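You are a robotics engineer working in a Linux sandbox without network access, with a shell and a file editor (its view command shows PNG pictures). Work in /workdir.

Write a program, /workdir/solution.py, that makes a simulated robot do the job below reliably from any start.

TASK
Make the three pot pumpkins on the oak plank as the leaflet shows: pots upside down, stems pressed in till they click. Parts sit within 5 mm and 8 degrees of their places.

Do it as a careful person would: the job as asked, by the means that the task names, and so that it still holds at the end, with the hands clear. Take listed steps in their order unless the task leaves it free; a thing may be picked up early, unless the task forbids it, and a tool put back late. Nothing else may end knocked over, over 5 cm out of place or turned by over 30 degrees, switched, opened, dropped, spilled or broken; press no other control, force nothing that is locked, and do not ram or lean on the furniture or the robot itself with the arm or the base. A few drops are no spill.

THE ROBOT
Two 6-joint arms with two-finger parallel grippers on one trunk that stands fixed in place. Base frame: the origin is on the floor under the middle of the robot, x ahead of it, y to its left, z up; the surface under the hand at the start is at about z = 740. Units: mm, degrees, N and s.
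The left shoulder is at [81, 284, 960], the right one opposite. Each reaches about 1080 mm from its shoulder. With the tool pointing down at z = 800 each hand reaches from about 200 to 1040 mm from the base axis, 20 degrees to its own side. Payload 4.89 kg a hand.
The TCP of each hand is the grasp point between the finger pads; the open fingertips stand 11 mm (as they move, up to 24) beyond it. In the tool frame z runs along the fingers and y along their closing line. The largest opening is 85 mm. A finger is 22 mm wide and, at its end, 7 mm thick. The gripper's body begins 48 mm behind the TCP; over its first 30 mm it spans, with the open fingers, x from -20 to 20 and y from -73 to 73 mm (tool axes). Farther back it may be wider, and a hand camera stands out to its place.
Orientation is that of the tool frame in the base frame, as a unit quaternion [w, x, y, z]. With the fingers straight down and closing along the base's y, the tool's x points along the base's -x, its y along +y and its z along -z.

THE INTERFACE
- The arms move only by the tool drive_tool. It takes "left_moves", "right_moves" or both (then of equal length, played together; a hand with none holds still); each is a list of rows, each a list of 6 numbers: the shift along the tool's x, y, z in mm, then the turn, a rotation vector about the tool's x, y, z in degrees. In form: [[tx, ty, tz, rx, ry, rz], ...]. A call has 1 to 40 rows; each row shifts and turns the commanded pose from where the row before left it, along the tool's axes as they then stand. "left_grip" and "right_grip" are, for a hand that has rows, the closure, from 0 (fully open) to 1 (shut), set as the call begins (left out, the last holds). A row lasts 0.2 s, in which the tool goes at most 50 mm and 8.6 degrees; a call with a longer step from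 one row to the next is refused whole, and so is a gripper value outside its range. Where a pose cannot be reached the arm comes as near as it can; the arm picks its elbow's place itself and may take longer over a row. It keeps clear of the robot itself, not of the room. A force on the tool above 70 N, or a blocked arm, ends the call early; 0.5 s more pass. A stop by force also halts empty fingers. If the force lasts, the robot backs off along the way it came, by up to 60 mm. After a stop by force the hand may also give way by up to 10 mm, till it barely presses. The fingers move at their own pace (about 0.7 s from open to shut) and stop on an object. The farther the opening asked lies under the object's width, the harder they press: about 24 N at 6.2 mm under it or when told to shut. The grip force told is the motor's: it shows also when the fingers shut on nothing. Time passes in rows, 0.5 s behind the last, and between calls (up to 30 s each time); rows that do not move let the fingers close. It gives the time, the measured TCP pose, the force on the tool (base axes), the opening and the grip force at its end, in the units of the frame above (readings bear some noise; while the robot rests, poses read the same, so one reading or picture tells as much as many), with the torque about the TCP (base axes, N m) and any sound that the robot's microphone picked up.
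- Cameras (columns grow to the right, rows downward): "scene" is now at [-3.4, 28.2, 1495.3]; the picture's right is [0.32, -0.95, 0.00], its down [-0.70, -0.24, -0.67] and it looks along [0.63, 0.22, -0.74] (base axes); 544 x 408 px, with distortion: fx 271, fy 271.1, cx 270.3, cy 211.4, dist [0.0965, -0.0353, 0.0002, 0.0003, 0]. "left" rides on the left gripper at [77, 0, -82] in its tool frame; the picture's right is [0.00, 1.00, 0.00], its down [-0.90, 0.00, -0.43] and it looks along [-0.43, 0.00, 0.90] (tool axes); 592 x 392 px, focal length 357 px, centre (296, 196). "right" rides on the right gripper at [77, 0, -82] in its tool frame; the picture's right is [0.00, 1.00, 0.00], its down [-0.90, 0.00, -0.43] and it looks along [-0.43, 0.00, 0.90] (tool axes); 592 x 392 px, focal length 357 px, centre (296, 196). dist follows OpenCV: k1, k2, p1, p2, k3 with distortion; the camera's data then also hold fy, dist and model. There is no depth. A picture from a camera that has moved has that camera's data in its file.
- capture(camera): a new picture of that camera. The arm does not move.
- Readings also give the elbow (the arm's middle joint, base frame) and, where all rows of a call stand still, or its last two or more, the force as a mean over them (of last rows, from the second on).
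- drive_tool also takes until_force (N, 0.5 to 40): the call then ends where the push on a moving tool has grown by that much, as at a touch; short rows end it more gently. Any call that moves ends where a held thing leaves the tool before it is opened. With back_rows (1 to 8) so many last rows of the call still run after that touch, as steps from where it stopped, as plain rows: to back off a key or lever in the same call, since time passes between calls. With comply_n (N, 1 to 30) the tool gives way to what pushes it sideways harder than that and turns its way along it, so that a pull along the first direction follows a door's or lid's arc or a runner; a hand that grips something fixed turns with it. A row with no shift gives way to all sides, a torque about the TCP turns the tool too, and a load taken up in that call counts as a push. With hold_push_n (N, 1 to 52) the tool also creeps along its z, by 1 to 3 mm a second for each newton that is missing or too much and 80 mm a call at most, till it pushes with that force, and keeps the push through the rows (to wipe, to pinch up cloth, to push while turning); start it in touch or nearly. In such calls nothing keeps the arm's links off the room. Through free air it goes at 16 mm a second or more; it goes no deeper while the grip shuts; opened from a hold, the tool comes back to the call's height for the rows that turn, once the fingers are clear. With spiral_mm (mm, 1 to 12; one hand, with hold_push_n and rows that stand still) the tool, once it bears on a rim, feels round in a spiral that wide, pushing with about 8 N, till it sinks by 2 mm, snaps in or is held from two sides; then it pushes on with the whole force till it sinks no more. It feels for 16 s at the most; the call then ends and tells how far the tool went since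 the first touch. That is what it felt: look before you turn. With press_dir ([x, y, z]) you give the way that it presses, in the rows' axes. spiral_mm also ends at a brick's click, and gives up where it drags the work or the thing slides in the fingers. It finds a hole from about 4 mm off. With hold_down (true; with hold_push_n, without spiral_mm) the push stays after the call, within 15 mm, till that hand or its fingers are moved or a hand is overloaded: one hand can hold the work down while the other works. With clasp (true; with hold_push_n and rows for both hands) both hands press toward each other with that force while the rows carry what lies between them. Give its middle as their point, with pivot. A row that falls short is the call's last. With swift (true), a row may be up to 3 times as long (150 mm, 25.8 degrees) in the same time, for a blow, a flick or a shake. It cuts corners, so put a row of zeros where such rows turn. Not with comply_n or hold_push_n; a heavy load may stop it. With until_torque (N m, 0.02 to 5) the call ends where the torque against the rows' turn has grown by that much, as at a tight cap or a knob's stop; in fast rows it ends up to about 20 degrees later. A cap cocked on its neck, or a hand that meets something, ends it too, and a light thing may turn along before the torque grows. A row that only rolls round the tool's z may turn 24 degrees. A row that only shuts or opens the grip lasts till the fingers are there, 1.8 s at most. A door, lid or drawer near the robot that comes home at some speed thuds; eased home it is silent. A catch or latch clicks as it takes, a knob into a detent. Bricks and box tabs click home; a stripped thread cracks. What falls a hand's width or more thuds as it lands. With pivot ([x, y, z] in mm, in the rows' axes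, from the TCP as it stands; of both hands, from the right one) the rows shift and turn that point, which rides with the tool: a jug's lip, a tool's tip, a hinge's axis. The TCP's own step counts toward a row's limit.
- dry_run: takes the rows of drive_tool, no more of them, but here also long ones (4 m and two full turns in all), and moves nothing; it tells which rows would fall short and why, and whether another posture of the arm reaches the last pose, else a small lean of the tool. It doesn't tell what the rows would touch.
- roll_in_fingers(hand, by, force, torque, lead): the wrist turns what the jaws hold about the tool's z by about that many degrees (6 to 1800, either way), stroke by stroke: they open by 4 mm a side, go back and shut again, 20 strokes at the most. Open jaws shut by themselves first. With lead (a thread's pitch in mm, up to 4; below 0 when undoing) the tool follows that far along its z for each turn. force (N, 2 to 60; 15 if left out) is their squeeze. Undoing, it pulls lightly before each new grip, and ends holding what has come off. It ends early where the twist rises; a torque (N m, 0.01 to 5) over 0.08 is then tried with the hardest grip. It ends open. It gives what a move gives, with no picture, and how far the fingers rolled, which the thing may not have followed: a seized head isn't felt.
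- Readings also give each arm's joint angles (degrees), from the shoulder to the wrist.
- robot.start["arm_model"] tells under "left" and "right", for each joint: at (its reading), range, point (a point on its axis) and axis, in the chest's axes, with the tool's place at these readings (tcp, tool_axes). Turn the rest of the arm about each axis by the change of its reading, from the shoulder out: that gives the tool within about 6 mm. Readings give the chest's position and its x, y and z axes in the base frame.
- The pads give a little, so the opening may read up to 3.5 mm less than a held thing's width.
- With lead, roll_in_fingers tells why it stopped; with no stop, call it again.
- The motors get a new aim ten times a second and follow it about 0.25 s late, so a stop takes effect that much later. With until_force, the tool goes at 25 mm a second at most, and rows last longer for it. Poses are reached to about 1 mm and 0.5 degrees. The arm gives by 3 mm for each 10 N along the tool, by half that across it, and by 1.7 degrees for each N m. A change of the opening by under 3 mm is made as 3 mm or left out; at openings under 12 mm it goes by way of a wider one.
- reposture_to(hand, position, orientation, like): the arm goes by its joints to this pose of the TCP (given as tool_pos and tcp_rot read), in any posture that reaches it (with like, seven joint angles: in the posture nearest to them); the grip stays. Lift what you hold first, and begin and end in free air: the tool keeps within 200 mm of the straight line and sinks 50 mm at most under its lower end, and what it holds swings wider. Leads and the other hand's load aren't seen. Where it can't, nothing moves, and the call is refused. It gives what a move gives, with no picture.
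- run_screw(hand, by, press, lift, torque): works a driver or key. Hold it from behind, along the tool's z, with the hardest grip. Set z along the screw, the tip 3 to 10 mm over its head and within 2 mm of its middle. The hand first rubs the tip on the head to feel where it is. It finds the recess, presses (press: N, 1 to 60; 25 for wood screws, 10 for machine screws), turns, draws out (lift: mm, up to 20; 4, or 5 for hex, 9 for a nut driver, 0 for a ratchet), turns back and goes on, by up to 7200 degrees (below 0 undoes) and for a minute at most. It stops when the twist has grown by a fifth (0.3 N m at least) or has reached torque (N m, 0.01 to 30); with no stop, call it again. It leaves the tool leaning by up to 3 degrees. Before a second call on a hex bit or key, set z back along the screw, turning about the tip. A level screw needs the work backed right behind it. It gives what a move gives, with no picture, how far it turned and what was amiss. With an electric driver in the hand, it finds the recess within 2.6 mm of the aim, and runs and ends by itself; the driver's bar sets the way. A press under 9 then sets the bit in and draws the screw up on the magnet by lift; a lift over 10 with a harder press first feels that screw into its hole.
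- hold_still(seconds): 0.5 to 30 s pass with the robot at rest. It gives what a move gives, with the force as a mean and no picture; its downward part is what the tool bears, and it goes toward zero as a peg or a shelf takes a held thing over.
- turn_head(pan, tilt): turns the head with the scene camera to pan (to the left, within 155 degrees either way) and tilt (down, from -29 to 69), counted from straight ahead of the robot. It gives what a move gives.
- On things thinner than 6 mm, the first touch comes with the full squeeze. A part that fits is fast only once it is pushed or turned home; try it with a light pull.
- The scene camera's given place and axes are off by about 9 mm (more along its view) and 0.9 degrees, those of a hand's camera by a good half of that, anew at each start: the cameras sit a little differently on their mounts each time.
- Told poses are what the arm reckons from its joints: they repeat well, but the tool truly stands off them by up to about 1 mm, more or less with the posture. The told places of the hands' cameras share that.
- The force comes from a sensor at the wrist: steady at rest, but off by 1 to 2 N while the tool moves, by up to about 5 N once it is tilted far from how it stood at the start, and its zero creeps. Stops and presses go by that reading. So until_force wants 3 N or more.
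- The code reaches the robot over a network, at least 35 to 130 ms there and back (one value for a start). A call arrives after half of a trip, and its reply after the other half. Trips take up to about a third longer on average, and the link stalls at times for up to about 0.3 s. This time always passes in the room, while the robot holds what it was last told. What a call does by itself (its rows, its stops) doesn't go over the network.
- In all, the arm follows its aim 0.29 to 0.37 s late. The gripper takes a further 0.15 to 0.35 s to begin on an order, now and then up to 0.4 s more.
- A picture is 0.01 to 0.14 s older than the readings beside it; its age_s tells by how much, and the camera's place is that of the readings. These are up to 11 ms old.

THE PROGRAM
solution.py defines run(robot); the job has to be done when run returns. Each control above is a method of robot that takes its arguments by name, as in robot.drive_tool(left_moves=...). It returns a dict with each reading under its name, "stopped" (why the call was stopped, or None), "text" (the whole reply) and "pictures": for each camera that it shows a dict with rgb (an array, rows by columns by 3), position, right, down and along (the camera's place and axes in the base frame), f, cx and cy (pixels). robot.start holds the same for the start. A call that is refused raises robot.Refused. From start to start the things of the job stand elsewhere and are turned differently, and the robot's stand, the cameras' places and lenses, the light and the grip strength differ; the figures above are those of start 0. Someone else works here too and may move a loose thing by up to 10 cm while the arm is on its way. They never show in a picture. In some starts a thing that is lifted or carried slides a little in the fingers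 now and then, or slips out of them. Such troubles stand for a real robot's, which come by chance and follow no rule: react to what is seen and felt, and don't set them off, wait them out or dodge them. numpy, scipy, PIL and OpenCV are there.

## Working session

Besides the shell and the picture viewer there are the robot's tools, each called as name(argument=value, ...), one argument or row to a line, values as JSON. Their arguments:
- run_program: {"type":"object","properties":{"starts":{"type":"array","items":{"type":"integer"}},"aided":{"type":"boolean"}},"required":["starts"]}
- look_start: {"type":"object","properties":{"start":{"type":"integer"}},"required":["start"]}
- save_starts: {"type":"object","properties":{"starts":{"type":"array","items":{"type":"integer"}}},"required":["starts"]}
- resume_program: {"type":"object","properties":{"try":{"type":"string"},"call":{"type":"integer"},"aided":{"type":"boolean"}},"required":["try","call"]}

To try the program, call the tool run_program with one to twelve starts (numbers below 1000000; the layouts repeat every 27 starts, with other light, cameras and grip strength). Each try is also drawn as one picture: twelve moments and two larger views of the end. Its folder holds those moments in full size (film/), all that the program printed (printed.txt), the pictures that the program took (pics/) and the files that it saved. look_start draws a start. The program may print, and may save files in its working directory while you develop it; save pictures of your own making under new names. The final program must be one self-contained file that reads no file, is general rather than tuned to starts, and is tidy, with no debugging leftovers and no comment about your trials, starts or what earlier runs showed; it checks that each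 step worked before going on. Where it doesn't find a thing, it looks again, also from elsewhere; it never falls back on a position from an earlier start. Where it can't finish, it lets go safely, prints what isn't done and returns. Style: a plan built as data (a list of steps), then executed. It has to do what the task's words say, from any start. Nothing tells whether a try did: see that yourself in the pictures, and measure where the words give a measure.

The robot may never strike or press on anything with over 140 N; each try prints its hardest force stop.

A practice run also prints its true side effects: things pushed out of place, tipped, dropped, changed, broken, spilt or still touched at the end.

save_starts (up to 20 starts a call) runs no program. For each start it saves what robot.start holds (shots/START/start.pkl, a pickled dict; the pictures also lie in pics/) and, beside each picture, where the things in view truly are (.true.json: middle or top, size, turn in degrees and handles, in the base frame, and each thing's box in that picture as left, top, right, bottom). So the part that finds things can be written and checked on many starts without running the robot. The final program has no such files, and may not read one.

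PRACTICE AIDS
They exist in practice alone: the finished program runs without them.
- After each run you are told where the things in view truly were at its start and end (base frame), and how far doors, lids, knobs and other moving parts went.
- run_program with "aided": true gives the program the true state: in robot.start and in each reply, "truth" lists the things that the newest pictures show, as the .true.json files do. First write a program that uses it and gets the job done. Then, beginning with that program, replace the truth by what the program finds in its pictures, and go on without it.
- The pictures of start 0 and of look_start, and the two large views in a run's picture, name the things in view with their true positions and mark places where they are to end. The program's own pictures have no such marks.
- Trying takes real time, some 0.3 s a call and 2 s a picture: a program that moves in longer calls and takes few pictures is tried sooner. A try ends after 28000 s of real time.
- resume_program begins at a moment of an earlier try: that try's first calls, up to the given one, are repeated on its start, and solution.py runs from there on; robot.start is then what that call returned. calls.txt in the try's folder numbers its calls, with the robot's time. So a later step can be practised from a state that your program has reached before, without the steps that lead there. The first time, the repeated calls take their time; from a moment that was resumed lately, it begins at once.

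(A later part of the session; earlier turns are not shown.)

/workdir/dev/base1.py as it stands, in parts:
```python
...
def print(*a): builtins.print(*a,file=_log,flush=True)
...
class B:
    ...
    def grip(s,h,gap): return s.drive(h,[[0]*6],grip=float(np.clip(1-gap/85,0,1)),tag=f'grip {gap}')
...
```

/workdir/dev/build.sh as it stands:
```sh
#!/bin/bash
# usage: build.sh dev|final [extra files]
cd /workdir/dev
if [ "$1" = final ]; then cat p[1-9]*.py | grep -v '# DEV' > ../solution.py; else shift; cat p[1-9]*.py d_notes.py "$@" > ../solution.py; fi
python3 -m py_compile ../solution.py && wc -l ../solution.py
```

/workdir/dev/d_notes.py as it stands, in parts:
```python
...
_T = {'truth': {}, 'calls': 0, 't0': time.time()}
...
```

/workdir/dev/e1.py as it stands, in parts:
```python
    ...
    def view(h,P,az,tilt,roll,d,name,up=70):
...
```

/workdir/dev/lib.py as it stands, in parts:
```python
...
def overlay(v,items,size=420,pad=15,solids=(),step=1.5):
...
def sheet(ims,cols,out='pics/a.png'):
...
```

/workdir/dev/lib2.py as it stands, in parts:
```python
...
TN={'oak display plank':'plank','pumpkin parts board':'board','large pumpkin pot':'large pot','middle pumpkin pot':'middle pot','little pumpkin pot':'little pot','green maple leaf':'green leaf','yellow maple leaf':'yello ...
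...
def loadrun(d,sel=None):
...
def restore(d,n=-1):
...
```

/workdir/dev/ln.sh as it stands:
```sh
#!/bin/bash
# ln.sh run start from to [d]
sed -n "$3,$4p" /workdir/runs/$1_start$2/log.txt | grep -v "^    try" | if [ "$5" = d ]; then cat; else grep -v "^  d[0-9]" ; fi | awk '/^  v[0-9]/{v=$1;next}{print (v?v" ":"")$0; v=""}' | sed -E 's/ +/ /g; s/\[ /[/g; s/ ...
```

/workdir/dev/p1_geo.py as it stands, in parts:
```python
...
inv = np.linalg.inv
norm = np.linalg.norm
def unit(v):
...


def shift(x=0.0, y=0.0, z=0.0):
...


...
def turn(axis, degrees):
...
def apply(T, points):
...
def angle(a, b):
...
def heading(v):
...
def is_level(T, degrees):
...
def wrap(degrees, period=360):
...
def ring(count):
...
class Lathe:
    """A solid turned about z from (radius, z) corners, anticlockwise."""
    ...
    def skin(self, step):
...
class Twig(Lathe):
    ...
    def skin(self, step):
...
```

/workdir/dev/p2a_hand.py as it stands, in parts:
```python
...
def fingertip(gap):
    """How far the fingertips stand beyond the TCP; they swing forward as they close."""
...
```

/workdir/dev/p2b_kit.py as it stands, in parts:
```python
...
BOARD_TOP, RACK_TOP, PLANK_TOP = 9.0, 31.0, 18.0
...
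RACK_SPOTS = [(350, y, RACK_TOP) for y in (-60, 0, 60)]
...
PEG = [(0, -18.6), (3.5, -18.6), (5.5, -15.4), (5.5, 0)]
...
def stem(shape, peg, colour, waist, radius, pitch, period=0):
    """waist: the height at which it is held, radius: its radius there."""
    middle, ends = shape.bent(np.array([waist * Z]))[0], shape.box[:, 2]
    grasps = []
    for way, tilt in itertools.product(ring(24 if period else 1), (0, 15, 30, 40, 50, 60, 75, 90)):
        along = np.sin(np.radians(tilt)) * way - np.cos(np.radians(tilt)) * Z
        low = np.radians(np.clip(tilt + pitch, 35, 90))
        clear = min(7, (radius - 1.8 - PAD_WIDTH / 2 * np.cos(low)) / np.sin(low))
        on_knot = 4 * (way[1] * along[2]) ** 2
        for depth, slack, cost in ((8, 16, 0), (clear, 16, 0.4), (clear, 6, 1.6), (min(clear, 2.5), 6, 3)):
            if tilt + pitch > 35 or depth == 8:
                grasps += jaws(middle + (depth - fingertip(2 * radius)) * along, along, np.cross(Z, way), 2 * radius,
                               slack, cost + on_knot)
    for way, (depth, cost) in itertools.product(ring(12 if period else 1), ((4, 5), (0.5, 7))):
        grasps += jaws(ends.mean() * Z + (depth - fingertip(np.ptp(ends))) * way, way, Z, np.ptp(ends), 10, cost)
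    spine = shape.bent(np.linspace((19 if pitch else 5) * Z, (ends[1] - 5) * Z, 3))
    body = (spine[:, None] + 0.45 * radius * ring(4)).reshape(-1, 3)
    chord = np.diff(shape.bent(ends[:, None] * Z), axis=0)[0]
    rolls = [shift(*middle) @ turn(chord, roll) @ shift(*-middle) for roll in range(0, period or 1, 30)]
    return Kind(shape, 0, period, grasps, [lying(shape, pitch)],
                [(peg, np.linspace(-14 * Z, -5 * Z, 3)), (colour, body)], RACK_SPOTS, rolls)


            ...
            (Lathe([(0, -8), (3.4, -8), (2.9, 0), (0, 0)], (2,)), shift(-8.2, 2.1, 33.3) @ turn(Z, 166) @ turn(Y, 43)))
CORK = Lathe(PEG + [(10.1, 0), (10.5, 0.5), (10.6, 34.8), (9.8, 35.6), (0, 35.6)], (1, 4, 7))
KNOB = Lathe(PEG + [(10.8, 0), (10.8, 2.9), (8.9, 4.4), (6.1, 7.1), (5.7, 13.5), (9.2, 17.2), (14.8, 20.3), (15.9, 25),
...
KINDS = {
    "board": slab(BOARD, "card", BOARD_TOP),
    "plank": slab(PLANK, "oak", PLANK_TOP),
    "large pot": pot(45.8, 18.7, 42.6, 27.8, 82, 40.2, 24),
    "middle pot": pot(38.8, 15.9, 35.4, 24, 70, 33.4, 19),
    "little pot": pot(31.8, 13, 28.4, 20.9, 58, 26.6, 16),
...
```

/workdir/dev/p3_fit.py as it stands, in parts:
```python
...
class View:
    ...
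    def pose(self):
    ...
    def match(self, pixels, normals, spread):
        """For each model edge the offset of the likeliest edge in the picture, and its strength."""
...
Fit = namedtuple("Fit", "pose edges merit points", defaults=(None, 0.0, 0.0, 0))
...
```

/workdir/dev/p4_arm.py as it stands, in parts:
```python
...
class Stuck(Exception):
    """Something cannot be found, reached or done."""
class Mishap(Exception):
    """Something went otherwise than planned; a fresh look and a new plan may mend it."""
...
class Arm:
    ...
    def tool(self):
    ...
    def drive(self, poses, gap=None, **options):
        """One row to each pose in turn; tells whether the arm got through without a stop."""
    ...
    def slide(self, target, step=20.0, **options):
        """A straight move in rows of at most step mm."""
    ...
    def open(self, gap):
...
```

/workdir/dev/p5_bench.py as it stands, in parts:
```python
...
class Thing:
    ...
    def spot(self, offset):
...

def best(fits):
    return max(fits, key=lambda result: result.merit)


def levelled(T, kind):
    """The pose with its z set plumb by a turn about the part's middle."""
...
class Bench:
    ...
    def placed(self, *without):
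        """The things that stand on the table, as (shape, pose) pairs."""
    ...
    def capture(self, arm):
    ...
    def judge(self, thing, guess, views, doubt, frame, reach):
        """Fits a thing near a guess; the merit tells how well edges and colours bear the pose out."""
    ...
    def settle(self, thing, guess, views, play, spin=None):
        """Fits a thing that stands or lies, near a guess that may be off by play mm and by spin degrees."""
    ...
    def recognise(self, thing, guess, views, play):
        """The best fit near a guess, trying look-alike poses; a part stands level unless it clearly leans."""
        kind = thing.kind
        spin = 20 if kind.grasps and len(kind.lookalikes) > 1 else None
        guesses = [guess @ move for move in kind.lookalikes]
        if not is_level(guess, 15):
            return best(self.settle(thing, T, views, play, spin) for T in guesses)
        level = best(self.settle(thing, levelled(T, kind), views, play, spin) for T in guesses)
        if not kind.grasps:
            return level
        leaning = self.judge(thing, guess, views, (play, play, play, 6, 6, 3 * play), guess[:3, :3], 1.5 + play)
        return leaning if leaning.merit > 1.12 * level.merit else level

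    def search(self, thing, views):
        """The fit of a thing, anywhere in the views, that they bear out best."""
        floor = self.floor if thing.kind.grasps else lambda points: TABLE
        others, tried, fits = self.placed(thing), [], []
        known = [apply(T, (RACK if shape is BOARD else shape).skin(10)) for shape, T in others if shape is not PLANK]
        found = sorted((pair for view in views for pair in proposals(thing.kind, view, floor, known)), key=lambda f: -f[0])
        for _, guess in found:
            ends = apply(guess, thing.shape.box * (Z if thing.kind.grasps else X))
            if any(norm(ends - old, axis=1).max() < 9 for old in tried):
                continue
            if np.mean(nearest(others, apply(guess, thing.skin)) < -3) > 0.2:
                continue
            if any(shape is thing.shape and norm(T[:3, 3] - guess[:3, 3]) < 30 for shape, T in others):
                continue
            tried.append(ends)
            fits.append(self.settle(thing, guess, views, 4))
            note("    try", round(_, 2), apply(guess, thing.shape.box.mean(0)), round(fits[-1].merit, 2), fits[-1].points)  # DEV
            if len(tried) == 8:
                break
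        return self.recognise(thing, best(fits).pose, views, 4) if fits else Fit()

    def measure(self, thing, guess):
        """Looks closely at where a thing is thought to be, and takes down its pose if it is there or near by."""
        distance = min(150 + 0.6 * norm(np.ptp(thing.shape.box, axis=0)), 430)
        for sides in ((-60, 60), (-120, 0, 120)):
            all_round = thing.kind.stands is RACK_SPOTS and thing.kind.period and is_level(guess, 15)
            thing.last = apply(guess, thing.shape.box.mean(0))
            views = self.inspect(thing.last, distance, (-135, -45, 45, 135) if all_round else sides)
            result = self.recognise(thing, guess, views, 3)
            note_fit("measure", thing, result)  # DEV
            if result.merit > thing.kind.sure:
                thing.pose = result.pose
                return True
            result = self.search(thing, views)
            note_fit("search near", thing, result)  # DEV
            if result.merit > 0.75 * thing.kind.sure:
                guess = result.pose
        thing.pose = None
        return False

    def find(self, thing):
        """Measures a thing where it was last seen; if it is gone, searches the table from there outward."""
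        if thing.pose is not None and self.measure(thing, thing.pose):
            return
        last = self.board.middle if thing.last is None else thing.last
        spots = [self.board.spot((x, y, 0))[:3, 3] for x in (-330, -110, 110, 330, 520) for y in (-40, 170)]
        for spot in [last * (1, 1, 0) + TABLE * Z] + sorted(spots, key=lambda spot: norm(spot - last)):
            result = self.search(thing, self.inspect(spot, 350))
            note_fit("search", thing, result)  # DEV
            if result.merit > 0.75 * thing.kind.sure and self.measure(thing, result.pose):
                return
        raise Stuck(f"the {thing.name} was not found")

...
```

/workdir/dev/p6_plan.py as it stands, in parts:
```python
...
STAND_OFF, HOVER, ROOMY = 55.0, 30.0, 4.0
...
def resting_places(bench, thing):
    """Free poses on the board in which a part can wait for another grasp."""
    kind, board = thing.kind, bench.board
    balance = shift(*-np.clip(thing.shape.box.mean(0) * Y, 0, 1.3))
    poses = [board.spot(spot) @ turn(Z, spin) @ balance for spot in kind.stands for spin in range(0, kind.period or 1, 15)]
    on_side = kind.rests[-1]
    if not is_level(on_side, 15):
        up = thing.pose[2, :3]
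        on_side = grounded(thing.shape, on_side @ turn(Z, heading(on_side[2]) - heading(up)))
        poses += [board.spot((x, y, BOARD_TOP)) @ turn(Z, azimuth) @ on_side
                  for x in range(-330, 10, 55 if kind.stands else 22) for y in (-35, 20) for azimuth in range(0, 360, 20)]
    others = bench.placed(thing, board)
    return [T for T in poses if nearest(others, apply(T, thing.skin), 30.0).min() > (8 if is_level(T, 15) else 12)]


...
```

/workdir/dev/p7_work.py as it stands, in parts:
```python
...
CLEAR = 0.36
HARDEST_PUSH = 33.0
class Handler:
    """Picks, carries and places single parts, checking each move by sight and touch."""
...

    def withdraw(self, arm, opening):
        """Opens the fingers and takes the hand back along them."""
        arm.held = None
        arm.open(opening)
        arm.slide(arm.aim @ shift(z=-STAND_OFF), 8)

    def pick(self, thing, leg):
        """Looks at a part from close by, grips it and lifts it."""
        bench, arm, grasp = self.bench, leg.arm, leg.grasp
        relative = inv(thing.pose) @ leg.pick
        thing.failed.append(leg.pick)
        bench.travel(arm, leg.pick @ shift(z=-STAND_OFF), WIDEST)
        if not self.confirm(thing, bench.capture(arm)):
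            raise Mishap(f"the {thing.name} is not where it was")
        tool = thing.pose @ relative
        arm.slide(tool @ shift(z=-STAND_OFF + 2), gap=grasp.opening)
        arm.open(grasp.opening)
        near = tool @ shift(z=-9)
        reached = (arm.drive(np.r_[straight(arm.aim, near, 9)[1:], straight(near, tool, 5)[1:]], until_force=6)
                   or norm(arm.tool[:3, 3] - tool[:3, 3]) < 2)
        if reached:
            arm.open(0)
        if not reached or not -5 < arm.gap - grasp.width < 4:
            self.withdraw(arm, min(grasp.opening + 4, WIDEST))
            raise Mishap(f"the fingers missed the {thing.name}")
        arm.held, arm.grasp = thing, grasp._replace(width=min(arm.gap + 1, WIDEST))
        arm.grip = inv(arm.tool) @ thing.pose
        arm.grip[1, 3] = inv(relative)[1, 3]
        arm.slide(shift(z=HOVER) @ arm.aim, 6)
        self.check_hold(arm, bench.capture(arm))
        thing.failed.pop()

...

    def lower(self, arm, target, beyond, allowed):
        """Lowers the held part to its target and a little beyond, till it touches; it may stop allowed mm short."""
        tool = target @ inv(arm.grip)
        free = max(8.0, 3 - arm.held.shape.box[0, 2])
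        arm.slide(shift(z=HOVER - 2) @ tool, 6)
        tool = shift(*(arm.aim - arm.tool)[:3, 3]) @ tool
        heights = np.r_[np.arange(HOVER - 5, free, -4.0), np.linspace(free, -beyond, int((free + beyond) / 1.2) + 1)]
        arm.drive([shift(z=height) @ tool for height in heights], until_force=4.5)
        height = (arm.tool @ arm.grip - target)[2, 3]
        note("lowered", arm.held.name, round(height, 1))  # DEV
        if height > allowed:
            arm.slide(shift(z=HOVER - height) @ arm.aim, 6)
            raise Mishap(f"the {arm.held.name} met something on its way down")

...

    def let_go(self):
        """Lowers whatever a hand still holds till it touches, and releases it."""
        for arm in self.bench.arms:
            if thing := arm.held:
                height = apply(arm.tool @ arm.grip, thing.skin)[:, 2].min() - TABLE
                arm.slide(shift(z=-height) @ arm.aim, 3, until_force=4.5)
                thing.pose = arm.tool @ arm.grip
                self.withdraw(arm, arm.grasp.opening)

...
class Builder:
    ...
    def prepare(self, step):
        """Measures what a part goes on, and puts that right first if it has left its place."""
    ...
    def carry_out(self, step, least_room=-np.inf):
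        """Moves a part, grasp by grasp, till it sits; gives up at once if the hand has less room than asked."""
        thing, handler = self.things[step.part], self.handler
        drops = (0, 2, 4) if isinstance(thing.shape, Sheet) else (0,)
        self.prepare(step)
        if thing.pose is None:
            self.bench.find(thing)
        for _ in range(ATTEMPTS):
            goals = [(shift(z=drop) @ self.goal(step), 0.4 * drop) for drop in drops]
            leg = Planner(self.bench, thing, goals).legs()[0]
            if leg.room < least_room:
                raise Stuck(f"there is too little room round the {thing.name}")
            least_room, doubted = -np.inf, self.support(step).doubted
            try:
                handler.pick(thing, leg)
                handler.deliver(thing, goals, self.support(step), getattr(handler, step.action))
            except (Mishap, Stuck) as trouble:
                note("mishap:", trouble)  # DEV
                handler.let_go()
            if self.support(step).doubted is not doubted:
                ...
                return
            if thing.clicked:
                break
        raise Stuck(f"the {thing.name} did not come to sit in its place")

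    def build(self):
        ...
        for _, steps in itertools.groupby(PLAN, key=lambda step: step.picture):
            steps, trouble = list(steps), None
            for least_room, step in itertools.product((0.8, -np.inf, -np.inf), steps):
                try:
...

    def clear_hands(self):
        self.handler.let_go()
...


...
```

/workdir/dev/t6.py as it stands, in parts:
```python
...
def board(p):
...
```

View /workdir/pics/a.png

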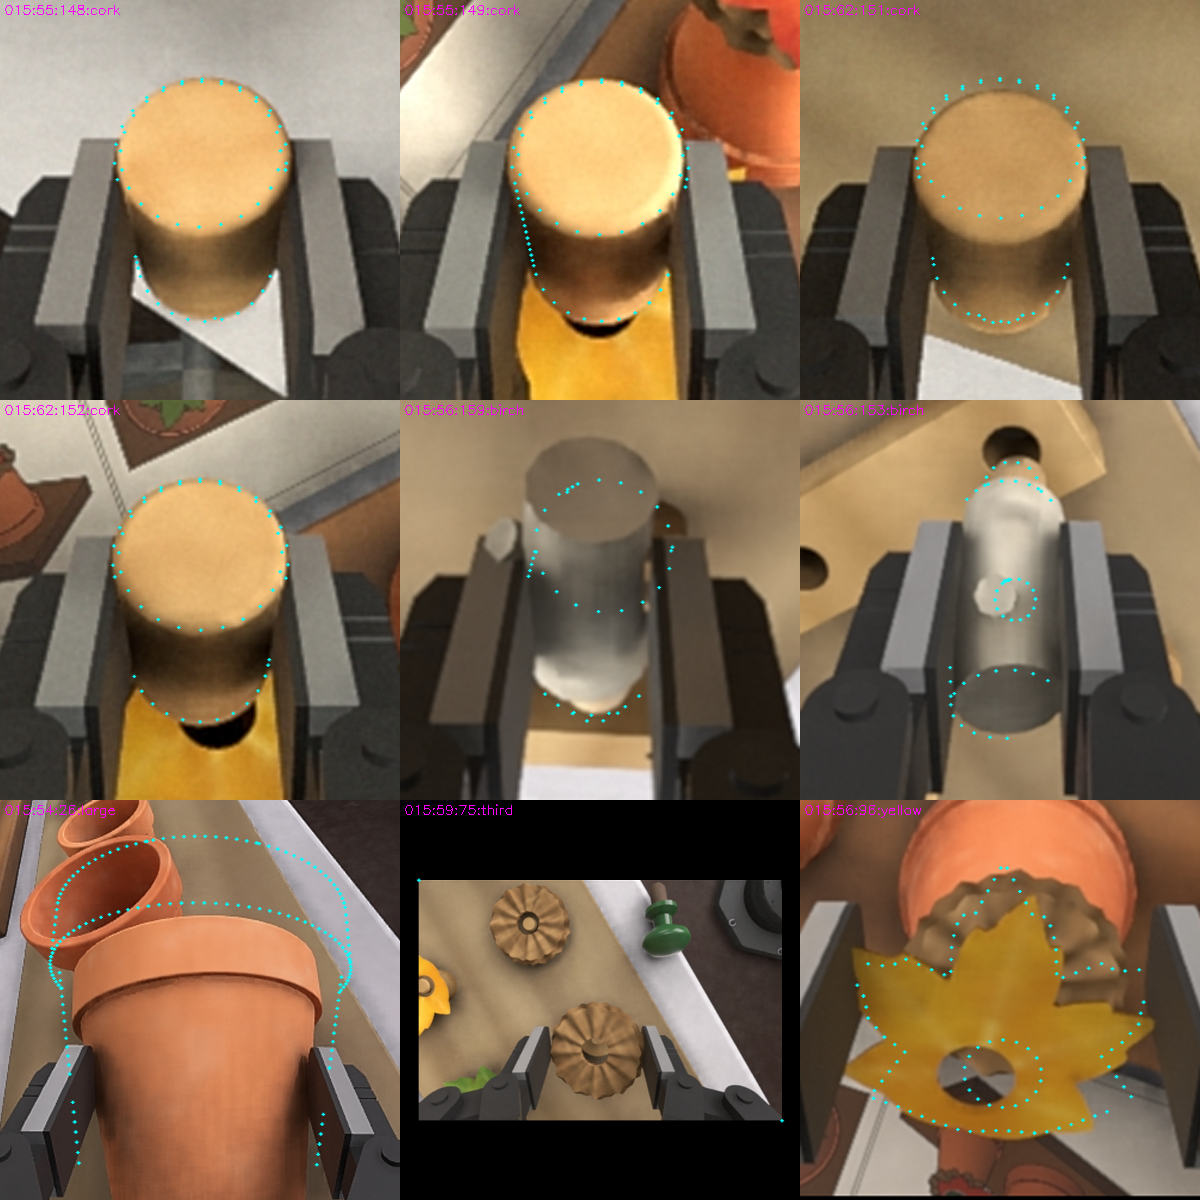

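```bash
cd /workdir; dev/ln.sh 015 56 790 815; cat > dev/va.py <<'E'
CORK = Lathe(PEG + [(10.1, 0), (10.5, 0.5), (10.5, 35.5), (0, 35.5)], (1, 4, 6))
KINDS["cork stem"]=stem(CORK, "beech", "cork", 17, 10.5, 0)._replace(sure=0.45)
def check_hold(self, arm, view):
    thing, before = arm.held, arm.grip
    pinch = shift(z=fingertip(arm.grasp.width) - 5)
    down = unit(-view.tool[2, :3] * (1, 0, 1))
    def tried(move, axis=Z, degrees=0):
        guess = view.tool @ shift(*move) @ pinch @ turn(axis, degrees) @ inv(pinch) @ before
        return self.bench.judge(thing, guess, [view], (2, 1, 2, 2.5, 6, 4), view.tool[:3, :3], 6)
    result = tried(0 * Z)
    def worth(other): return other.edges * min(other.points / (0.7 * first + 1), 1)
    first = result.points
    turns = [(Z, 5)] + [(before[:3, 2], 15)] * bool(thing.kind.period)
    for margin, moves in ((1.1, [(0 * Z, axis, sign * degrees) for axis, degrees in turns for sign in (-1, 1)]),
                          (1.3, [(far * down + aside * np.cross(Y, down), Y, swing) for far, aside, swing in itertools.product((0, 6, 12, 19, 26), (0, -6, 6), (0, -18, 18))])):
        if result.edges < (1.5 if margin > 1.2 else 1.8) * CLEAR:
            other = max((tried(*move) for move in moves), key=worth)
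            result = other if worth(other) > margin * result.edges else result
    if result.edges > CLEAR and result.points > 15:
        arm.grip = inv(view.tool) @ result.pose
Handler.check_hold = check_hold
E
OMP_NUM_THREADS=1 python3 dev/t21.py dev/va.py
```

```text
confirm board e=0.00 n=0 at [616.1 190.7 755.7] tilt 0 yaw -89 ERR [0.1 -0.3 0.7] T 0 yaw -89.0
lowered birch stem 2.4
v162 measure birch stem e=0.24 n=307 at [637. 245.6 758.5] tilt 82 yaw -73 ERR [-9. -6.4 0.5] T 91 yaw 124.0
search near birch stem e=0.65 n=284 at [646.1 253.2 759.] tilt 91 yaw 123 ERR [0.1 1.2 1.] T 91 yaw 124.0
birch 49 err [1.4 2.9 9.1] tilt [0.7 2.3 5.6] yaw [ 0.1  1.7 60.3] time 2.08
collar 63 err [0.9 1.5 2.2] tilt [0.5 2.6 5.5] yaw [0.7 2.5 4.7] time 3.71
cork  23 err [1.2 1.8 2.1] tilt [0.8 1.6 2.5] yaw [0. 0. 0.] time 0.13
knob  21 err [1.2 2.4 3. ] tilt [0.6 1.2 2. ] yaw [0. 0. 0.] time 0.08
leaf 62 err [1.5 2.5 2.9] tilt [0.5 1.1 1.7] yaw [0.2 0.5 0.6] time 0.1
pot 143 err [1.1 2.3 4. ] tilt [0.4 0.9 2. ] yaw [0. 0. 0.] time 0.42
015:54:67 pot  [0.3 3.7 1.4] dt 1 dy 0 tilt 105
015:56:159 birch 1st [-0.9  7.3  3.7] dt 3 dy 0 tilt 93
015:56:160 birch  [-7.4 -3.2  4.2] dt 2 dy 0 tilt 91
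015:58:119 birch  [-0.4  1.1 -1. ] dt 1 dy -5 tilt 2
015:59:64 collar 1st [ 0.2 -0.1 -0.2] dt -3 dy 1 tilt 2
015:59:65 collar  [0.4 0.3 0.4] dt -3 dy 2 tilt 2
015:59:70 collar  [ 0.2  0.6 -0.3] dt -3 dy 1 tilt 2
015:59:74 collar 1st [-0.1  0.4 -0.2] dt -5 dy 2 tilt 5
015:59:75 collar  [0.5 0.9 0.6] dt -4 dy 3 tilt 4
015:59:97 collar 1st [-0.   0.1 -1.5] dt -4 dy -0 tilt 1
015:60:120 birch  [ 0.2  1.3 -1.3] dt -2 dy -29 tilt 1
015:60:131 birch 1st [-2.1  1.8 -3.4] dt -6 dy 0 tilt 88
015:60:132 birch  [-0.2  3.6 -3.1] dt -5 dy -60 tilt 1
015:60:133 birch  [-0.9  2.7 -3.1] dt -4 dy 0 tilt 92
015:60:138 birch  [ 0.6  1.2 -0.4] dt -0 dy -19 tilt 1
```

```bash
cd /workdir; dev/ln.sh 015 56 755 790; python3 - <<'E'
def sub(f,a,b):
    s=open(f).read(); assert s.count(a)==1,(f,a,s.count(a)); open(f,'w').write(s.replace(a,b))
sub('dev/p2b_kit.py','''CORK = Lathe(PEG + [(10.1, 0), (10.5, 0.5), (10.6, 34.8), (9.8, 35.6), (0, 35.6)], (1, 4, 7))''','''CORK = Lathe(PEG + [(10.1, 0), (10.5, 0.5), (10.5, 35.5), (0, 35.5)], (1, 4, 6))''')
sub('dev/p2b_kit.py','''    rolls = [shift(*middle) @ turn(chord, roll) @ shift(*-middle) for roll in range(0, period or 1, 30)]
''','''    rolls = [shift(*middle) @ turn(chord, roll) @ shift(*(slip * Z - middle))
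             for roll in range(0, period or 1, 30) for slip in (0, -5, 5)]
''')
E
cat > dev/t22.py <<'E'
# recognise() of lying stems from perturbed guesses
exec(open('dev/lib2.py').read())
import sys,time
def note(*a): pass
def note_fit(*a): pass
TNI={v:k for k,v in TN.items()}
np.set_printoptions(precision=1,suppress=True,linewidth=200)
def one(d):
    rng=np.random.default_rng(1); rows=[]; vs=[]
    for l in open(d+'/log.txt'):
        m=re.match(r'  v(\d+) ',l)
        if m: vs.append(int(m[1])); continue
        if l.startswith(('  d','    ')): continue
        m=re.match(r'measure (\w+ stem) m=(\S+) .* true tilt (\d+)',l)
        if m and float(m[2])>0.3 and int(m[3])>30 and 2<=len(vs)<=4 and os.path.exists(d+f'/v{vs[-1]+1:03d}.pkl'):
            b,arm,v=restore(d,vs[-1]+1); V,_=loadrun(d,vs); V=list(V.values()); th=b.things[m[1]]; T0=th.pose
            t=[t for w in V for t in w.o['truth'] if t['name']==TNI[m[1]]]
            for a in b.arms: a.held=None
            if t and T0 is not None:
              for k in range(3):
                mid=th.shape.box.mean(0)
                g=shift(*apply(T0,mid))@turn(Z,rng.normal()*6)@shift(*-apply(T0,mid))@shift(*rng.normal(size=2)*2.5)@T0@shift(z=rng.normal()*4)@turn(Z,rng.normal()*50*bool(th.kind.period)) if k else T0
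                t0=time.time(); r=b.recognise(th,g,V,3); e=apply(r.pose,mid+(1.2*X if 'birch' in th.name else 0))-t[0]['centre']
                rows.append((d[5:],vs[-1],m[1],k,round(r.merit,2),e,r.merit>th.kind.sure,time.time()-t0))
        vs=[]
    return rows
from multiprocessing import Pool
with Pool(2) as p: R=sum(p.map(one,sorted(glob.glob('runs/015_*'))),[])
for k in sorted({r[2] for r in R}):
    S=[r for r in R if r[2]==k]; print(k,len(S),'ok',sum(r[6] and norm(r[5])<2.5 for r in S),'merit',np.round(np.percentile([r[4] for r in S if norm(r[5])<2.5],(0,10,50)),2).tolist(),'t',np.mean([r[7] for r in S]).round(1))
for r in R:
    if norm(r[5])>2.5 or not r[6]: print(r[:7])
E
OMP_NUM_THREADS=1 python3 dev/t22.py
```

```text
v155 search birch stem e=0.68 n=319 at [645.1 -29.3 759.5] tilt 91 yaw 9 ERR [-0.9 0.7 1.5] T 91 yaw 10.0
v157 measure birch stem e=0.67 n=269 at [644.7 -30. 760.6] tilt 92 yaw 15 ERR [-1.3 0. 2.6] T 91 yaw 10.0
sits? birch stem [319.5 -149.8 -90.5] 91.5 105.4
plan birch stem 8 [(0, L, 531, 1.2, 3.1, 32), (20, L, 531, 1.4, 7.2, 60), (20, L, 0, 0.0, 7.4, 0), (325, L, 0, 0.0, 7.4, 0)]
v158 confirm birch stem e=0.58 n=106 at [644.9 -29.9 761.2] tilt 90 yaw 11 ERR [-1.1 0.1 3.2] T 91 yaw 10.0
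v159 hold birch stem e=0.36 n=69 at [644.4 -28.9 790.6] tilt 88 yaw 4 ERR [0.4 1.1 3.6] T 90 yaw 13.0 change [-0.4 -0.3 -0.5 -0.4 2.5 -1.3]
hold wide birch stem e=0.50 n=62 at [642.7 -19.2 792.3] tilt 91 yaw 15 ERR [-1.3 10.8 5.3] T 90 yaw 13.0 change [8.6 -0.5 -6.7 -0.3 -0.7 -1.5]
plan birch stem 10 [(0, L, 1152, 0.0, 2.2, 30), (286, L, 1152, 1.6, 2.1, 29), (286, L, 531, 0.6, 4.0, 30), (20, L, 531, 1.4, 7.2, 60), (20, L, 0, 0.0, 7.4, 0), (325, L, 0
v160 hold birch stem e=0.51 n=62 at [633.8 246.9 791.4] tilt 89 yaw 118 ERR [-11.2 -5.1 6.4] T 89 yaw 124.0 change [-0.4 0.2 -0.6 0. 1.1 -0.5]
confirm board e=0.00 n=0 at [616.1 190.7 755.7] tilt 0 yaw -89 ERR [0.1 -0.3 0.7] T 0 yaw -89.0
birch stem 18 ok 15 merit [0.53, 0.53, 0.59] t 6.3
cork stem 15 ok 15 merit [0.59, 0.59, 0.6] t 0.4
knob stem 6 ok 6 merit [0.5, 0.5, 0.52] t 0.5
('015_start56', 157, 'birch stem', 0, 0.52, array([-1.2,  0. ,  2.6]), True)
('015_start56', 157, 'birch stem', 1, 0.52, array([-1.2,  0. ,  2.6]), True)
('015_start56', 157, 'birch stem', 2, 0.52, array([-1.3,  0. ,  2.6]), True)
```

```bash
cd /workdir; cat > dev/t23.py <<'E'
exec(open('dev/lib2.py').read())
d='runs/015_start56'
b,arm,v=restore(d,158); V,_=loadrun(d,[154,155,156,157,158]); th=b.things['birch stem']
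ims=[overlay(w,[(th.shape,th.pose)],size=400,pad=30,solids=b.placed(th),step=2.5) for w in V.values()]
sheet(ims,3)
print([t for t in v.o['truth'] if 'birch' in t['name']], b.board.pose[:3,3], [w.pose[:3,3] for w in V.values()])
p=apply(th.pose,th.shape.skin(1)); print(p[:,2].min(),p[:,2].max())
E
python3 dev/t23.py
```

```text
[{'name': 'birch twig stem', 'centre': [646.0, -30.0, 758.0], 'size': [22.0, 19.0, 60.0], 'yaw': 10.0, 'tilt': 91, 'foot_top_z': [745.0, 770.0]}] [616.06 190.68 740.24] [array([ 611.43,  112.41, 1055.67]), array([ 605.72, -147.56, 1055.87]), array([606.94,  41.93, 930.95]), array([600.02, -95.86, 931.05]), array([621.43, 123.93, 856.77])]
748.3512684478253 769.8561089462422
```

View /workdir/pics/a.png

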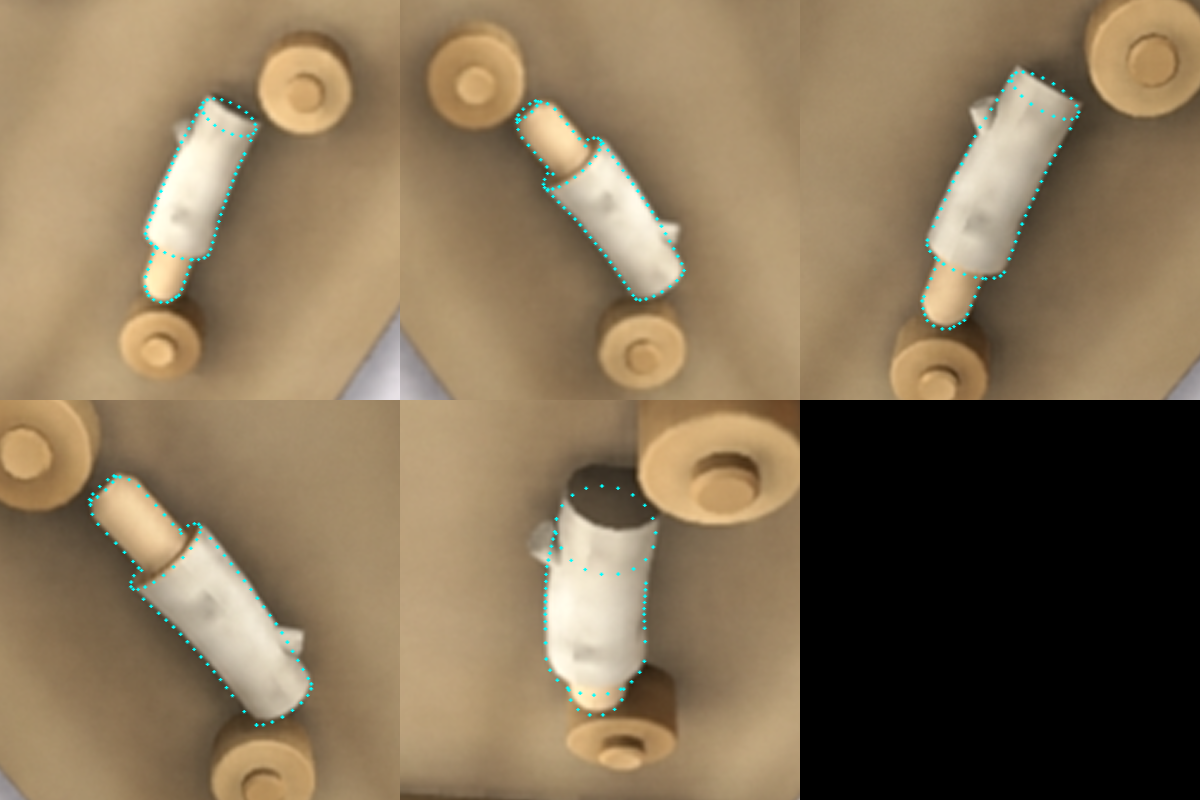

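```bash
cd /workdir; cat > dev/t24.py <<'E'
# rolls of the lying birch: score per look-alike
exec(open('dev/lib2.py').read())
def note(*a): pass
def note_fit(*a): pass
np.set_printoptions(precision=1,suppress=True,linewidth=200)
def one(d):
    rows=[]; vs=[]
    for l in open(d+'/log.txt'):
        m=re.match(r'  v(\d+) ',l)
        if m: vs.append(int(m[1])); continue
        if l.startswith(('  d','    ')): continue
        m=re.match(r'(measure|stock) (birch stem) m=(\S+) .* true tilt (\d+)',l)
        if m and m[1]=='stock': vs=last[-8:]
        if m and float(m[3])>0.3 and len(vs)>=2 and os.path.exists(d+f'/v{vs[-1]+1:03d}.pkl'):
            b,arm,v=restore(d,vs[-1]+1); V,_=loadrun(d,vs); V=list(V.values()); th=b.things[m[2]]; T0=th.pose
            for a in b.arms: a.held=None
            if T0 is not None:
                F=[b.settle(th,T0@mv,V,3,20) for mv in th.kind.lookalikes]
                ro=lambda r: round(heading(r.pose[2,:2])) if int(m[4])>30 else round(heading(r.pose[:2,0]))
                s=f'{d[5:]} {vs[-1]} {m[1]} T{m[4]} '
                for key in (lambda r:r.merit, lambda r:r.points*(r.merit-0.2), lambda r:r.points*r.merit):
                    F.sort(key=key,reverse=True); o=next(r for r in F if abs(wrap(ro(r)-ro(F[0])))>12)
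                    s+=f'| {ro(F[0])} ({ro(o)} {key(o)/key(F[0]):.2f}) '
                rows.append(s)
        if vs: last=vs
        if not l.startswith('calib'): vs=[]
    return rows
from multiprocessing import Pool
with Pool(2) as p: print('\n'.join(sum(p.map(one,sorted(glob.glob('runs/015_*'))),[])))
E
OMP_NUM_THREADS=1 python3 dev/t24.py
```

```text
015_start54 17 stock T97 | 12 (25 0.99) | 12 (25 0.99) | -160 (-133 1.00) 
015_start55 17 stock T91 | 99 (47 0.99) | 99 (130 0.94) | 99 (130 0.98) 
015_start55 171 measure T0 | -33 (-62 0.86) | -33 (-62 0.80) | -33 (-62 0.87) 
015_start56 17 stock T88 | 130 (154 0.96) | 130 (154 0.90) | 130 (154 0.98) 
015_start56 151 measure T0 | 59 (89 0.82) | 59 (89 0.70) | 59 (89 0.79) 
015_start56 157 measure T91 | -19 (-107 0.99) | -107 (-14 0.88) | -107 (-34 0.88) 
015_start56 165 measure T91 | -108 (-44 0.98) | -110 (-56 0.87) | -110 (-139 0.92) 
015_start56 172 measure T0 | 29 (-1 0.83) | 29 (-1 0.72) | 29 (-1 0.80) 
015_start57 17 stock T87 | 76 (49 0.96) | 76 (49 1.15) | 76 (129 0.93) 
015_start57 123 measure T0 | 120 (149 0.82) | 120 (149 0.70) | 120 (149 0.80) 
015_start57 130 measure T0 | -91 (-120 0.85) | -91 (-64 0.77) | -91 (-64 0.86) 
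015_start58 17 stock T93 | -136 (-114 0.98) | -136 (-114 1.07) | -136 (-114 0.99) 
015_start58 123 measure T0 | -8 (-36 0.82) | -8 (21 0.71) | -8 (21 0.82) 
015_start58 130 measure T0 | -91 (-69 0.84) | -91 (-69 0.75) | -91 (-69 0.85) 
015_start59 17 stock T87 | 151 (-140 0.97) | 151 (-140 1.11) | 151 (-140 0.93) 
015_start59 153 measure T0 | -89 (-65 0.85) | -89 (-65 0.77) | -89 (-65 0.86) 
015_start60 17 stock T95 | 26 (73 0.96) | 73 (34 0.96) | 73 (177 1.00) 
015_start60 117 measure T93 | 72 (54 0.97) | 74 (87 0.91) | 74 (87 0.94) 
015_start60 123 measure T93 | 88 (53 0.96) | 88 (53 0.93) | 88 (53 0.96) 
015_start60 129 measure T93 | 81 (68 0.99) | 81 (68 0.98) | 81 (68 0.98) 
015_start60 135 measure T93 | 88 (75 0.97) | 88 (75 0.96) | 88 (75 0.97) 
015_start60 142 measure T0 | -145 (-116 0.85) | -145 (-116 0.73) | -145 (-172 0.85) 
015_start60 149 measure T0 | -92 (-122 0.87) | -92 (-122 0.77) | -92 (-69 0.85) 
015_start61 17 stock T88 | -5 (-131 1.00) | -150 (-131 0.99) | -150 (-136 0.99) 
015_start61 141 measure T0 | 57 (87 0.82) | 57 (87 0.77) | 57 (87 0.86) 
015_start62 17 stock T87 | 30 (-156 1.00) | -156 (-132 0.86) | -156 (-132 0.93) 
015_start62 133 measure T0 | -14 (0 0.85) | -14 (0 0.77) | -14 (0 0.86) 
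015_start62 140 measure T0 | -90 (-62 0.85) | -90 (-62 0.79) | -90 (-62 0.86) 
```

```bash
cd /workdir; python3 - <<'E'
def sub(f,a,b):
    s=open(f).read(); assert s.count(a)==1,(f,a,s.count(a)); open(f,'w').write(s.replace(a,b))
def between(f,a,b,new):
    s=open(f).read(); i=s.index(a); j=s.index(b,i); open(f,'w').write(s[:i]+new+s[j:])
f='dev/p5_bench.py'
sub(f,'''        guesses = [guess @ move for move in kind.lookalikes]
        if not is_level(guess, 15):
            return best(self.settle(thing, T, views, play, spin) for T in guesses)
        level = best(self.settle(thing, levelled(T, kind), views, play, spin) for T in guesses)
        if not kind.grasps:
            return level
        leaning = self.judge(thing, guess, views, (play, play, play, 6, 6, 3 * play), guess[:3, :3], 1.5 + play)
        return leaning if leaning.merit > 1.12 * level.merit else level
''','''        stands = is_level(guess, 15)
        fits = [self.settle(thing, levelled(guess @ move, kind) if stands else guess @ move, views, play, spin)
                for move in kind.lookalikes]
        result = max(fits, key=lambda other: other.merit * other.points)
        if not (stands and kind.grasps):
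            return result
        leaning = self.judge(thing, guess, views, (play, play, play, 6, 6, 3 * play), guess[:3, :3], 1.5 + play)
        return leaning if leaning.merit > 1.12 * result.merit else result
''')
sub(f,'''        return self.recognise(thing, best(fits).pose, views, 4) if fits else Fit()''',
'''        return self.recognise(thing, max(fits, key=lambda result: result.merit).pose, views, 4) if fits else Fit()''')
sub(f,'''def best(fits):
    return max(fits, key=lambda result: result.merit)


''','')
sub(f,'''        for sides in ((-60, 60), (-120, 0, 120)):
            all_round = thing.kind.stands is RACK_SPOTS and thing.kind.period and is_level(guess, 15)
''','''        all_round = isinstance(thing.shape, Twig)
        for sides in ((-60, 60), (-120, 0, 120)):
''')
sub(f,'''        thing.pose = None
        return False

    def find''','''        if not thing.clicked:
            thing.pose = None
        return False

    def find''')
sub(f,'''            return
        last = self.board.middle''','''            return
        if thing.clicked:
            raise Stuck(f"the {thing.name} was not seen on its pot")
        last = self.board.middle''')
f='dev/p6_plan.py'
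sub(f,'''                  for x in range(-330, 10, 55 if kind.stands else 22) for y in (-35, 20) for azimuth in range(0, 360, 20)]
''','''                  for x in range(-330, 10, 55 if kind.stands else 22) for y in (-35, 20) for azimuth in range(0, 360, 20)]
    if not kind.stands:
        poses += [board.spot((x, y, BOARD_TOP)) for x in range(-330, 10, 55) for y in (-35, 20)]
''')
f='dev/p7_work.py'
between(f,'    def check_hold','    def withdraw','''    def check_hold(self, arm, view):
        """Measures how the part sits in the fingers; gives how far it has slid.

        The pads may have turned it a little, and it may have slid down between them.
        """
        thing, before = arm.held, arm.grip
        pinch, down = shift(z=fingertip(arm.grasp.width) - 5), unit(-view.tool[2, :3] * (1, 0, 1))
        turns = [turn(Z, 5), turn(Z, -5)] + [turn(before[:3, 2], spin) for spin in (-15, 15) if thing.kind.period]
        slides = [shift(*(far * down + aside * np.cross(Y, down))) @ turn(Y, swing)
                  for far, aside, swing in itertools.product((0, 6, 12, 19, 26), (0, -6, 6), (0, -18, 18))]

        def tried(move):
            guess = view.tool @ pinch @ move @ inv(pinch) @ before
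            return self.bench.judge(thing, guess, [view], (2, 1, 2, 2.5, 6, 4), view.tool[:3, :3], 6)

        def worth(other):
            return other.edges * min(other.points / (0.7 * unmoved.points + 1), 1)

        result = unmoved = tried(np.eye(4))
        note_fit("hold", thing, result, inv(view.tool) @ result.pose @ inv(before))  # DEV
        for moves, enough, margin in ((turns, 1.8 * CLEAR, 1.1), (slides, 1.5 * CLEAR, 1.3)):
            if result.edges < enough:
                other = max(map(tried, moves), key=worth)
                result = other if worth(other) > margin * result.edges else result
        if result is not unmoved: note_fit("hold wide", thing, result, inv(view.tool) @ result.pose @ inv(before))  # DEV
        if result.edges > CLEAR and result.points > 15:
            arm.grip = inv(view.tool) @ result.pose
        return norm(arm.grip[:3, 3] - before[:3, 3]) + 0.5 * angle(arm.grip[:3, 2], before[:3, 2])

''')
sub(f,'''        self.check_hold(arm, bench.capture(arm))
        thing.failed.pop()''','''        if self.check_hold(arm, bench.capture(arm)) > HOVER / 2 and not isinstance(thing.shape, Sheet):
            raise Mishap(f"the {thing.name} stayed behind as the hand rose")
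        thing.failed.pop()''')
between(f,'    def lower','    def let_go','''    def lower(self, arm, target, beyond, allowed, fasten=lambda arm: True):
        """Lowers the held part to its target and a little beyond, till it touches, and fastens it there.

        It may stop allowed mm short; a peg that stops higher or does not go home tries round about its hole.
        """
        thing = arm.held
        pegged = thing.kind.stands is RACK_SPOTS and is_level(target, 15)
        free = max(8.0, 3 - thing.shape.box[0, 2])
        heights = np.r_[np.arange(HOVER - 5, free, -4.0), np.linspace(free, -beyond, int((free + beyond) / 1.2) + 1)]
        for aside in [0 * Z, *2.8 * ring(6)[[0, 3, 1, 4, 2, 5] if pegged else []]]:
            tool = shift(*aside) @ target @ inv(arm.grip)
            arm.slide(shift(z=HOVER - 2) @ tool, 6)
            arm.aim = arm.tool
            arm.drive([shift(z=height) @ tool for height in heights], until_force=4.5)
            height = (arm.tool - tool)[2, 3]
            note("lowered", arm.held.name, round(height, 1), aside)  # DEV
            if height < allowed and fasten(arm):
                thing.pose = target
                return self.withdraw(arm, arm.grasp.opening)
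            arm.slide(shift(z=HOVER - height) @ arm.aim, 6)
        raise Mishap(f"the {thing.name} met something on its way down")

    def push(self, arm):
        """Pushes the held stem down harder and harder till it clicks, then eases off; tells whether it clicked."""
        thing, touch, slack = arm.held, arm.tool[2, 3], (arm.aim - arm.tool)[2, 3]
        for _ in range(12):
            thing.clicked = any(sound in arm.reading["text"] for sound in ("snap", "click"))
            if thing.clicked or norm(arm.force) > HARDEST_PUSH or touch - arm.tool[2, 3] > 7:
                break
            arm.slide(shift(z=-2.5) @ arm.aim, 0.9)
        note("pressed", thing.name, thing.clicked, arm.force, round(touch - arm.tool[2, 3], 1))  # DEV
        arm.slide(shift(z=slack - (arm.aim - arm.tool)[2, 3]) @ arm.aim, 3)
        thing.clicked |= any(sound in arm.reading["text"] for sound in ("snap", "click"))
        return thing.clicked

    def set_down(self, arm, target):
        self.lower(arm, target, 0.5 if isinstance(arm.held.shape, Sheet) else 2.0, 3.5 if is_level(target, 15) else 8.0)

    def press_home(self, arm, target):
        self.lower(arm, target, 0.0, 7.5, self.push)

''')
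sub(f,'''        self.prepare(step)
        if thing.pose is None:
            self.bench.find(thing)
''','''        self.prepare(step)
        if thing.pose is None or step.action == "press_home":
            self.bench.find(thing)
''')
between(f,'            steps, trouble = list(steps), None','    def clear_hands','''            steps, troubles = list(steps), {}
            for least_room, step in itertools.product((0.8, -np.inf, -np.inf), steps):
                try:
                    if step not in self.done and not self.things[step.part].clicked:
                        note("STEP", step, "call", _T["calls"])  # DEV
                        self.carry_out(step, least_room)
                except (Mishap, Stuck) as trouble:
                    note("postponed:", trouble)  # DEV
                    troubles[step] = str(trouble)
            if not self.done.issuperset(steps):
                raise Stuck("; ".join(text for step, text in troubles.items() if step not in self.done))

''')
E
grep -n "best(" dev/p*.py; sed -n '/def deliver/,/let_go()/p' dev/p7_work.py; grep -h "heard" runs/015_start*/log.txt | sed -E "s/.*\['(heard[^]]*)\].*/\1/" | cut -c1-100 | sort | uniq -c
```

```text
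    def deliver(self, thing, goals, support, finish):
        """Takes a held part to a goal and finishes it there, or else sets it down on the board."""
        for _ in range(5):
            try:
                leg = Planner(self.bench, thing, goals).legs()[0]
                last = bool(leg.last and goals)
                target = self.hover(leg, support if last else self.bench.board)
                if target is not None:
                    return (finish if last else self.set_down)(leg.arm, target)
            except (Mishap, Stuck) as trouble:
                note("mishap in hand:", trouble)  # DEV
                if not any(arm.held for arm in self.bench.arms):
                    raise
                goals = []
        self.let_go()
     24 heard: snap'
```

```bash
cd /workdir; grep -n "^STEP" runs/015_start60/log.txt | cat -n | sed -n 9,11p; python3 dev/mkres.py 015 60 9; dev/build.sh dev res.py; cat dev/res.py | cut -c1-200 | tail -25
```

```text
     9	480:STEP Step(picture=4, action='set_down', part='red leaf', boss=2, turn=165) call 296
    10	520:STEP Step(picture=5, action='press_home', part='birch stem', boss=0, turn=0) call 323
    11	770:STEP Step(picture=5, action='press_home', part='cork stem', boss=1, turn=0) call 492
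call 323
1701 ../solution.py

_S = {'poses': {'board': [[0.016103083790848377, 0.9998697057542656, -0.0011234799973535551, 620.2293418948002], [-0.9998685692339722, 0.016105158011043577, 0.0018622952101304967, 60.258298223177334],
_run = run
def _survey(bench):
    for a, T in _S['poses'].items(): bench.things[a].pose = np.array(T)
    for arm in bench.arms: arm.correction = np.array(_S['cor'][arm.name])
    bench.fence()
Bench.survey = _survey
_init = Builder.__init__
def _init2(self, robot):
    robot.start.setdefault('arm_model', _S['model'])
    _init(self, robot)
    self.done |= set(step for step in PLAN if step.part in _S['done'])
Builder.__init__ = _init2
```

resume_program(
  try="015_start60",
  call=323,
  aided=true,
)

```text
start 60: the program ran to its end; ended at 1306 s after 172 calls; force stops 0; side effects: none; picture: runs/016_start60/film.png
truly, at the start (base frame, mm): oak display plank middle [793.0, 82.0, 752.0], turned -91.0 degrees; large pumpkin pot middle [616.0, 396.0, 790.0], turned -89.0 degrees; burlap collar middle [575.0, -25.0, 761.0], turned -89.0 degrees; green maple leaf middle [671.0, -23.0, 766.0], turned -89.0 degrees; middle pumpkin pot middle [617.0, 286.0, 784.0], turned -89.0 degrees; burlap collar middle [576.0, -115.0, 761.0], turned -89.0 degrees; yellow maple leaf middle [673.0, -113.0, 766.0], turned -89.0 degrees; little pumpkin pot middle [619.0, 189.0, 778.0], turned -89.0 degrees; burlap collar middle [578.0, -205.0, 761.0], turned -89.0 degrees; red maple leaf middle [674.0, -203.0, 766.0], turned -89.0 degrees; birch twig stem middle [753.0, -182.0, 750.0], turned -56.0 degrees; cork stem middle [739.0, -239.0, 751.0], turned 169.0 degrees; green knob stem middle [677.0, -385.0, 752.0], turned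 -113.0 degrees; pumpkin parts board middle [621.0, 61.0, 755.0], turned -89.0 degrees; pot pumpkin leaflet middle [952.0, 95.0, 860.0], turned -90.0 degrees; cabinet handle middle [805.0, 375.0, 758.0], turned -78.0 degrees
truly, at the end (base frame, mm): oak display plank middle [793.0, 82.0, 752.0], turned -91.0 degrees; large pumpkin pot middle [793.0, 180.0, 799.0], turned -52.0 degrees; burlap collar middle [793.0, 179.0, 844.0], turned -93.0 degrees; green maple leaf middle [780.0, 187.0, 851.0], turned 59.0 degrees; middle pumpkin pot middle [791.0, 67.0, 793.0], turned -66.0 degrees; burlap collar middle [792.0, 67.0, 832.0], turned 88.0 degrees; yellow maple leaf middle [777.0, 61.0, 839.0], turned 109.0 degrees; little pumpkin pot middle [793.0, -28.0, 787.0], turned -57.0 degrees; burlap collar middle [793.0, -28.0, 820.0], turned 89.0 degrees; red maple leaf middle [780.0, -24.0, 827.0], turned 75.0 degrees; birch twig stem middle [793.0, 179.0, 863.0], turned -92.0 degrees; cork stem middle [791.0, 67.0, 848.0], turned -161.0 degrees; green knob stem middle [793.0, -28.0, 834.0], turned -61.0 degrees
truly, parts that move: glue gun trigger turns from 0 (shut) to 18 (open) degrees: -0 at the start, -0 to -0 on the way, -0 at the end
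The three pumpkins are made.
```

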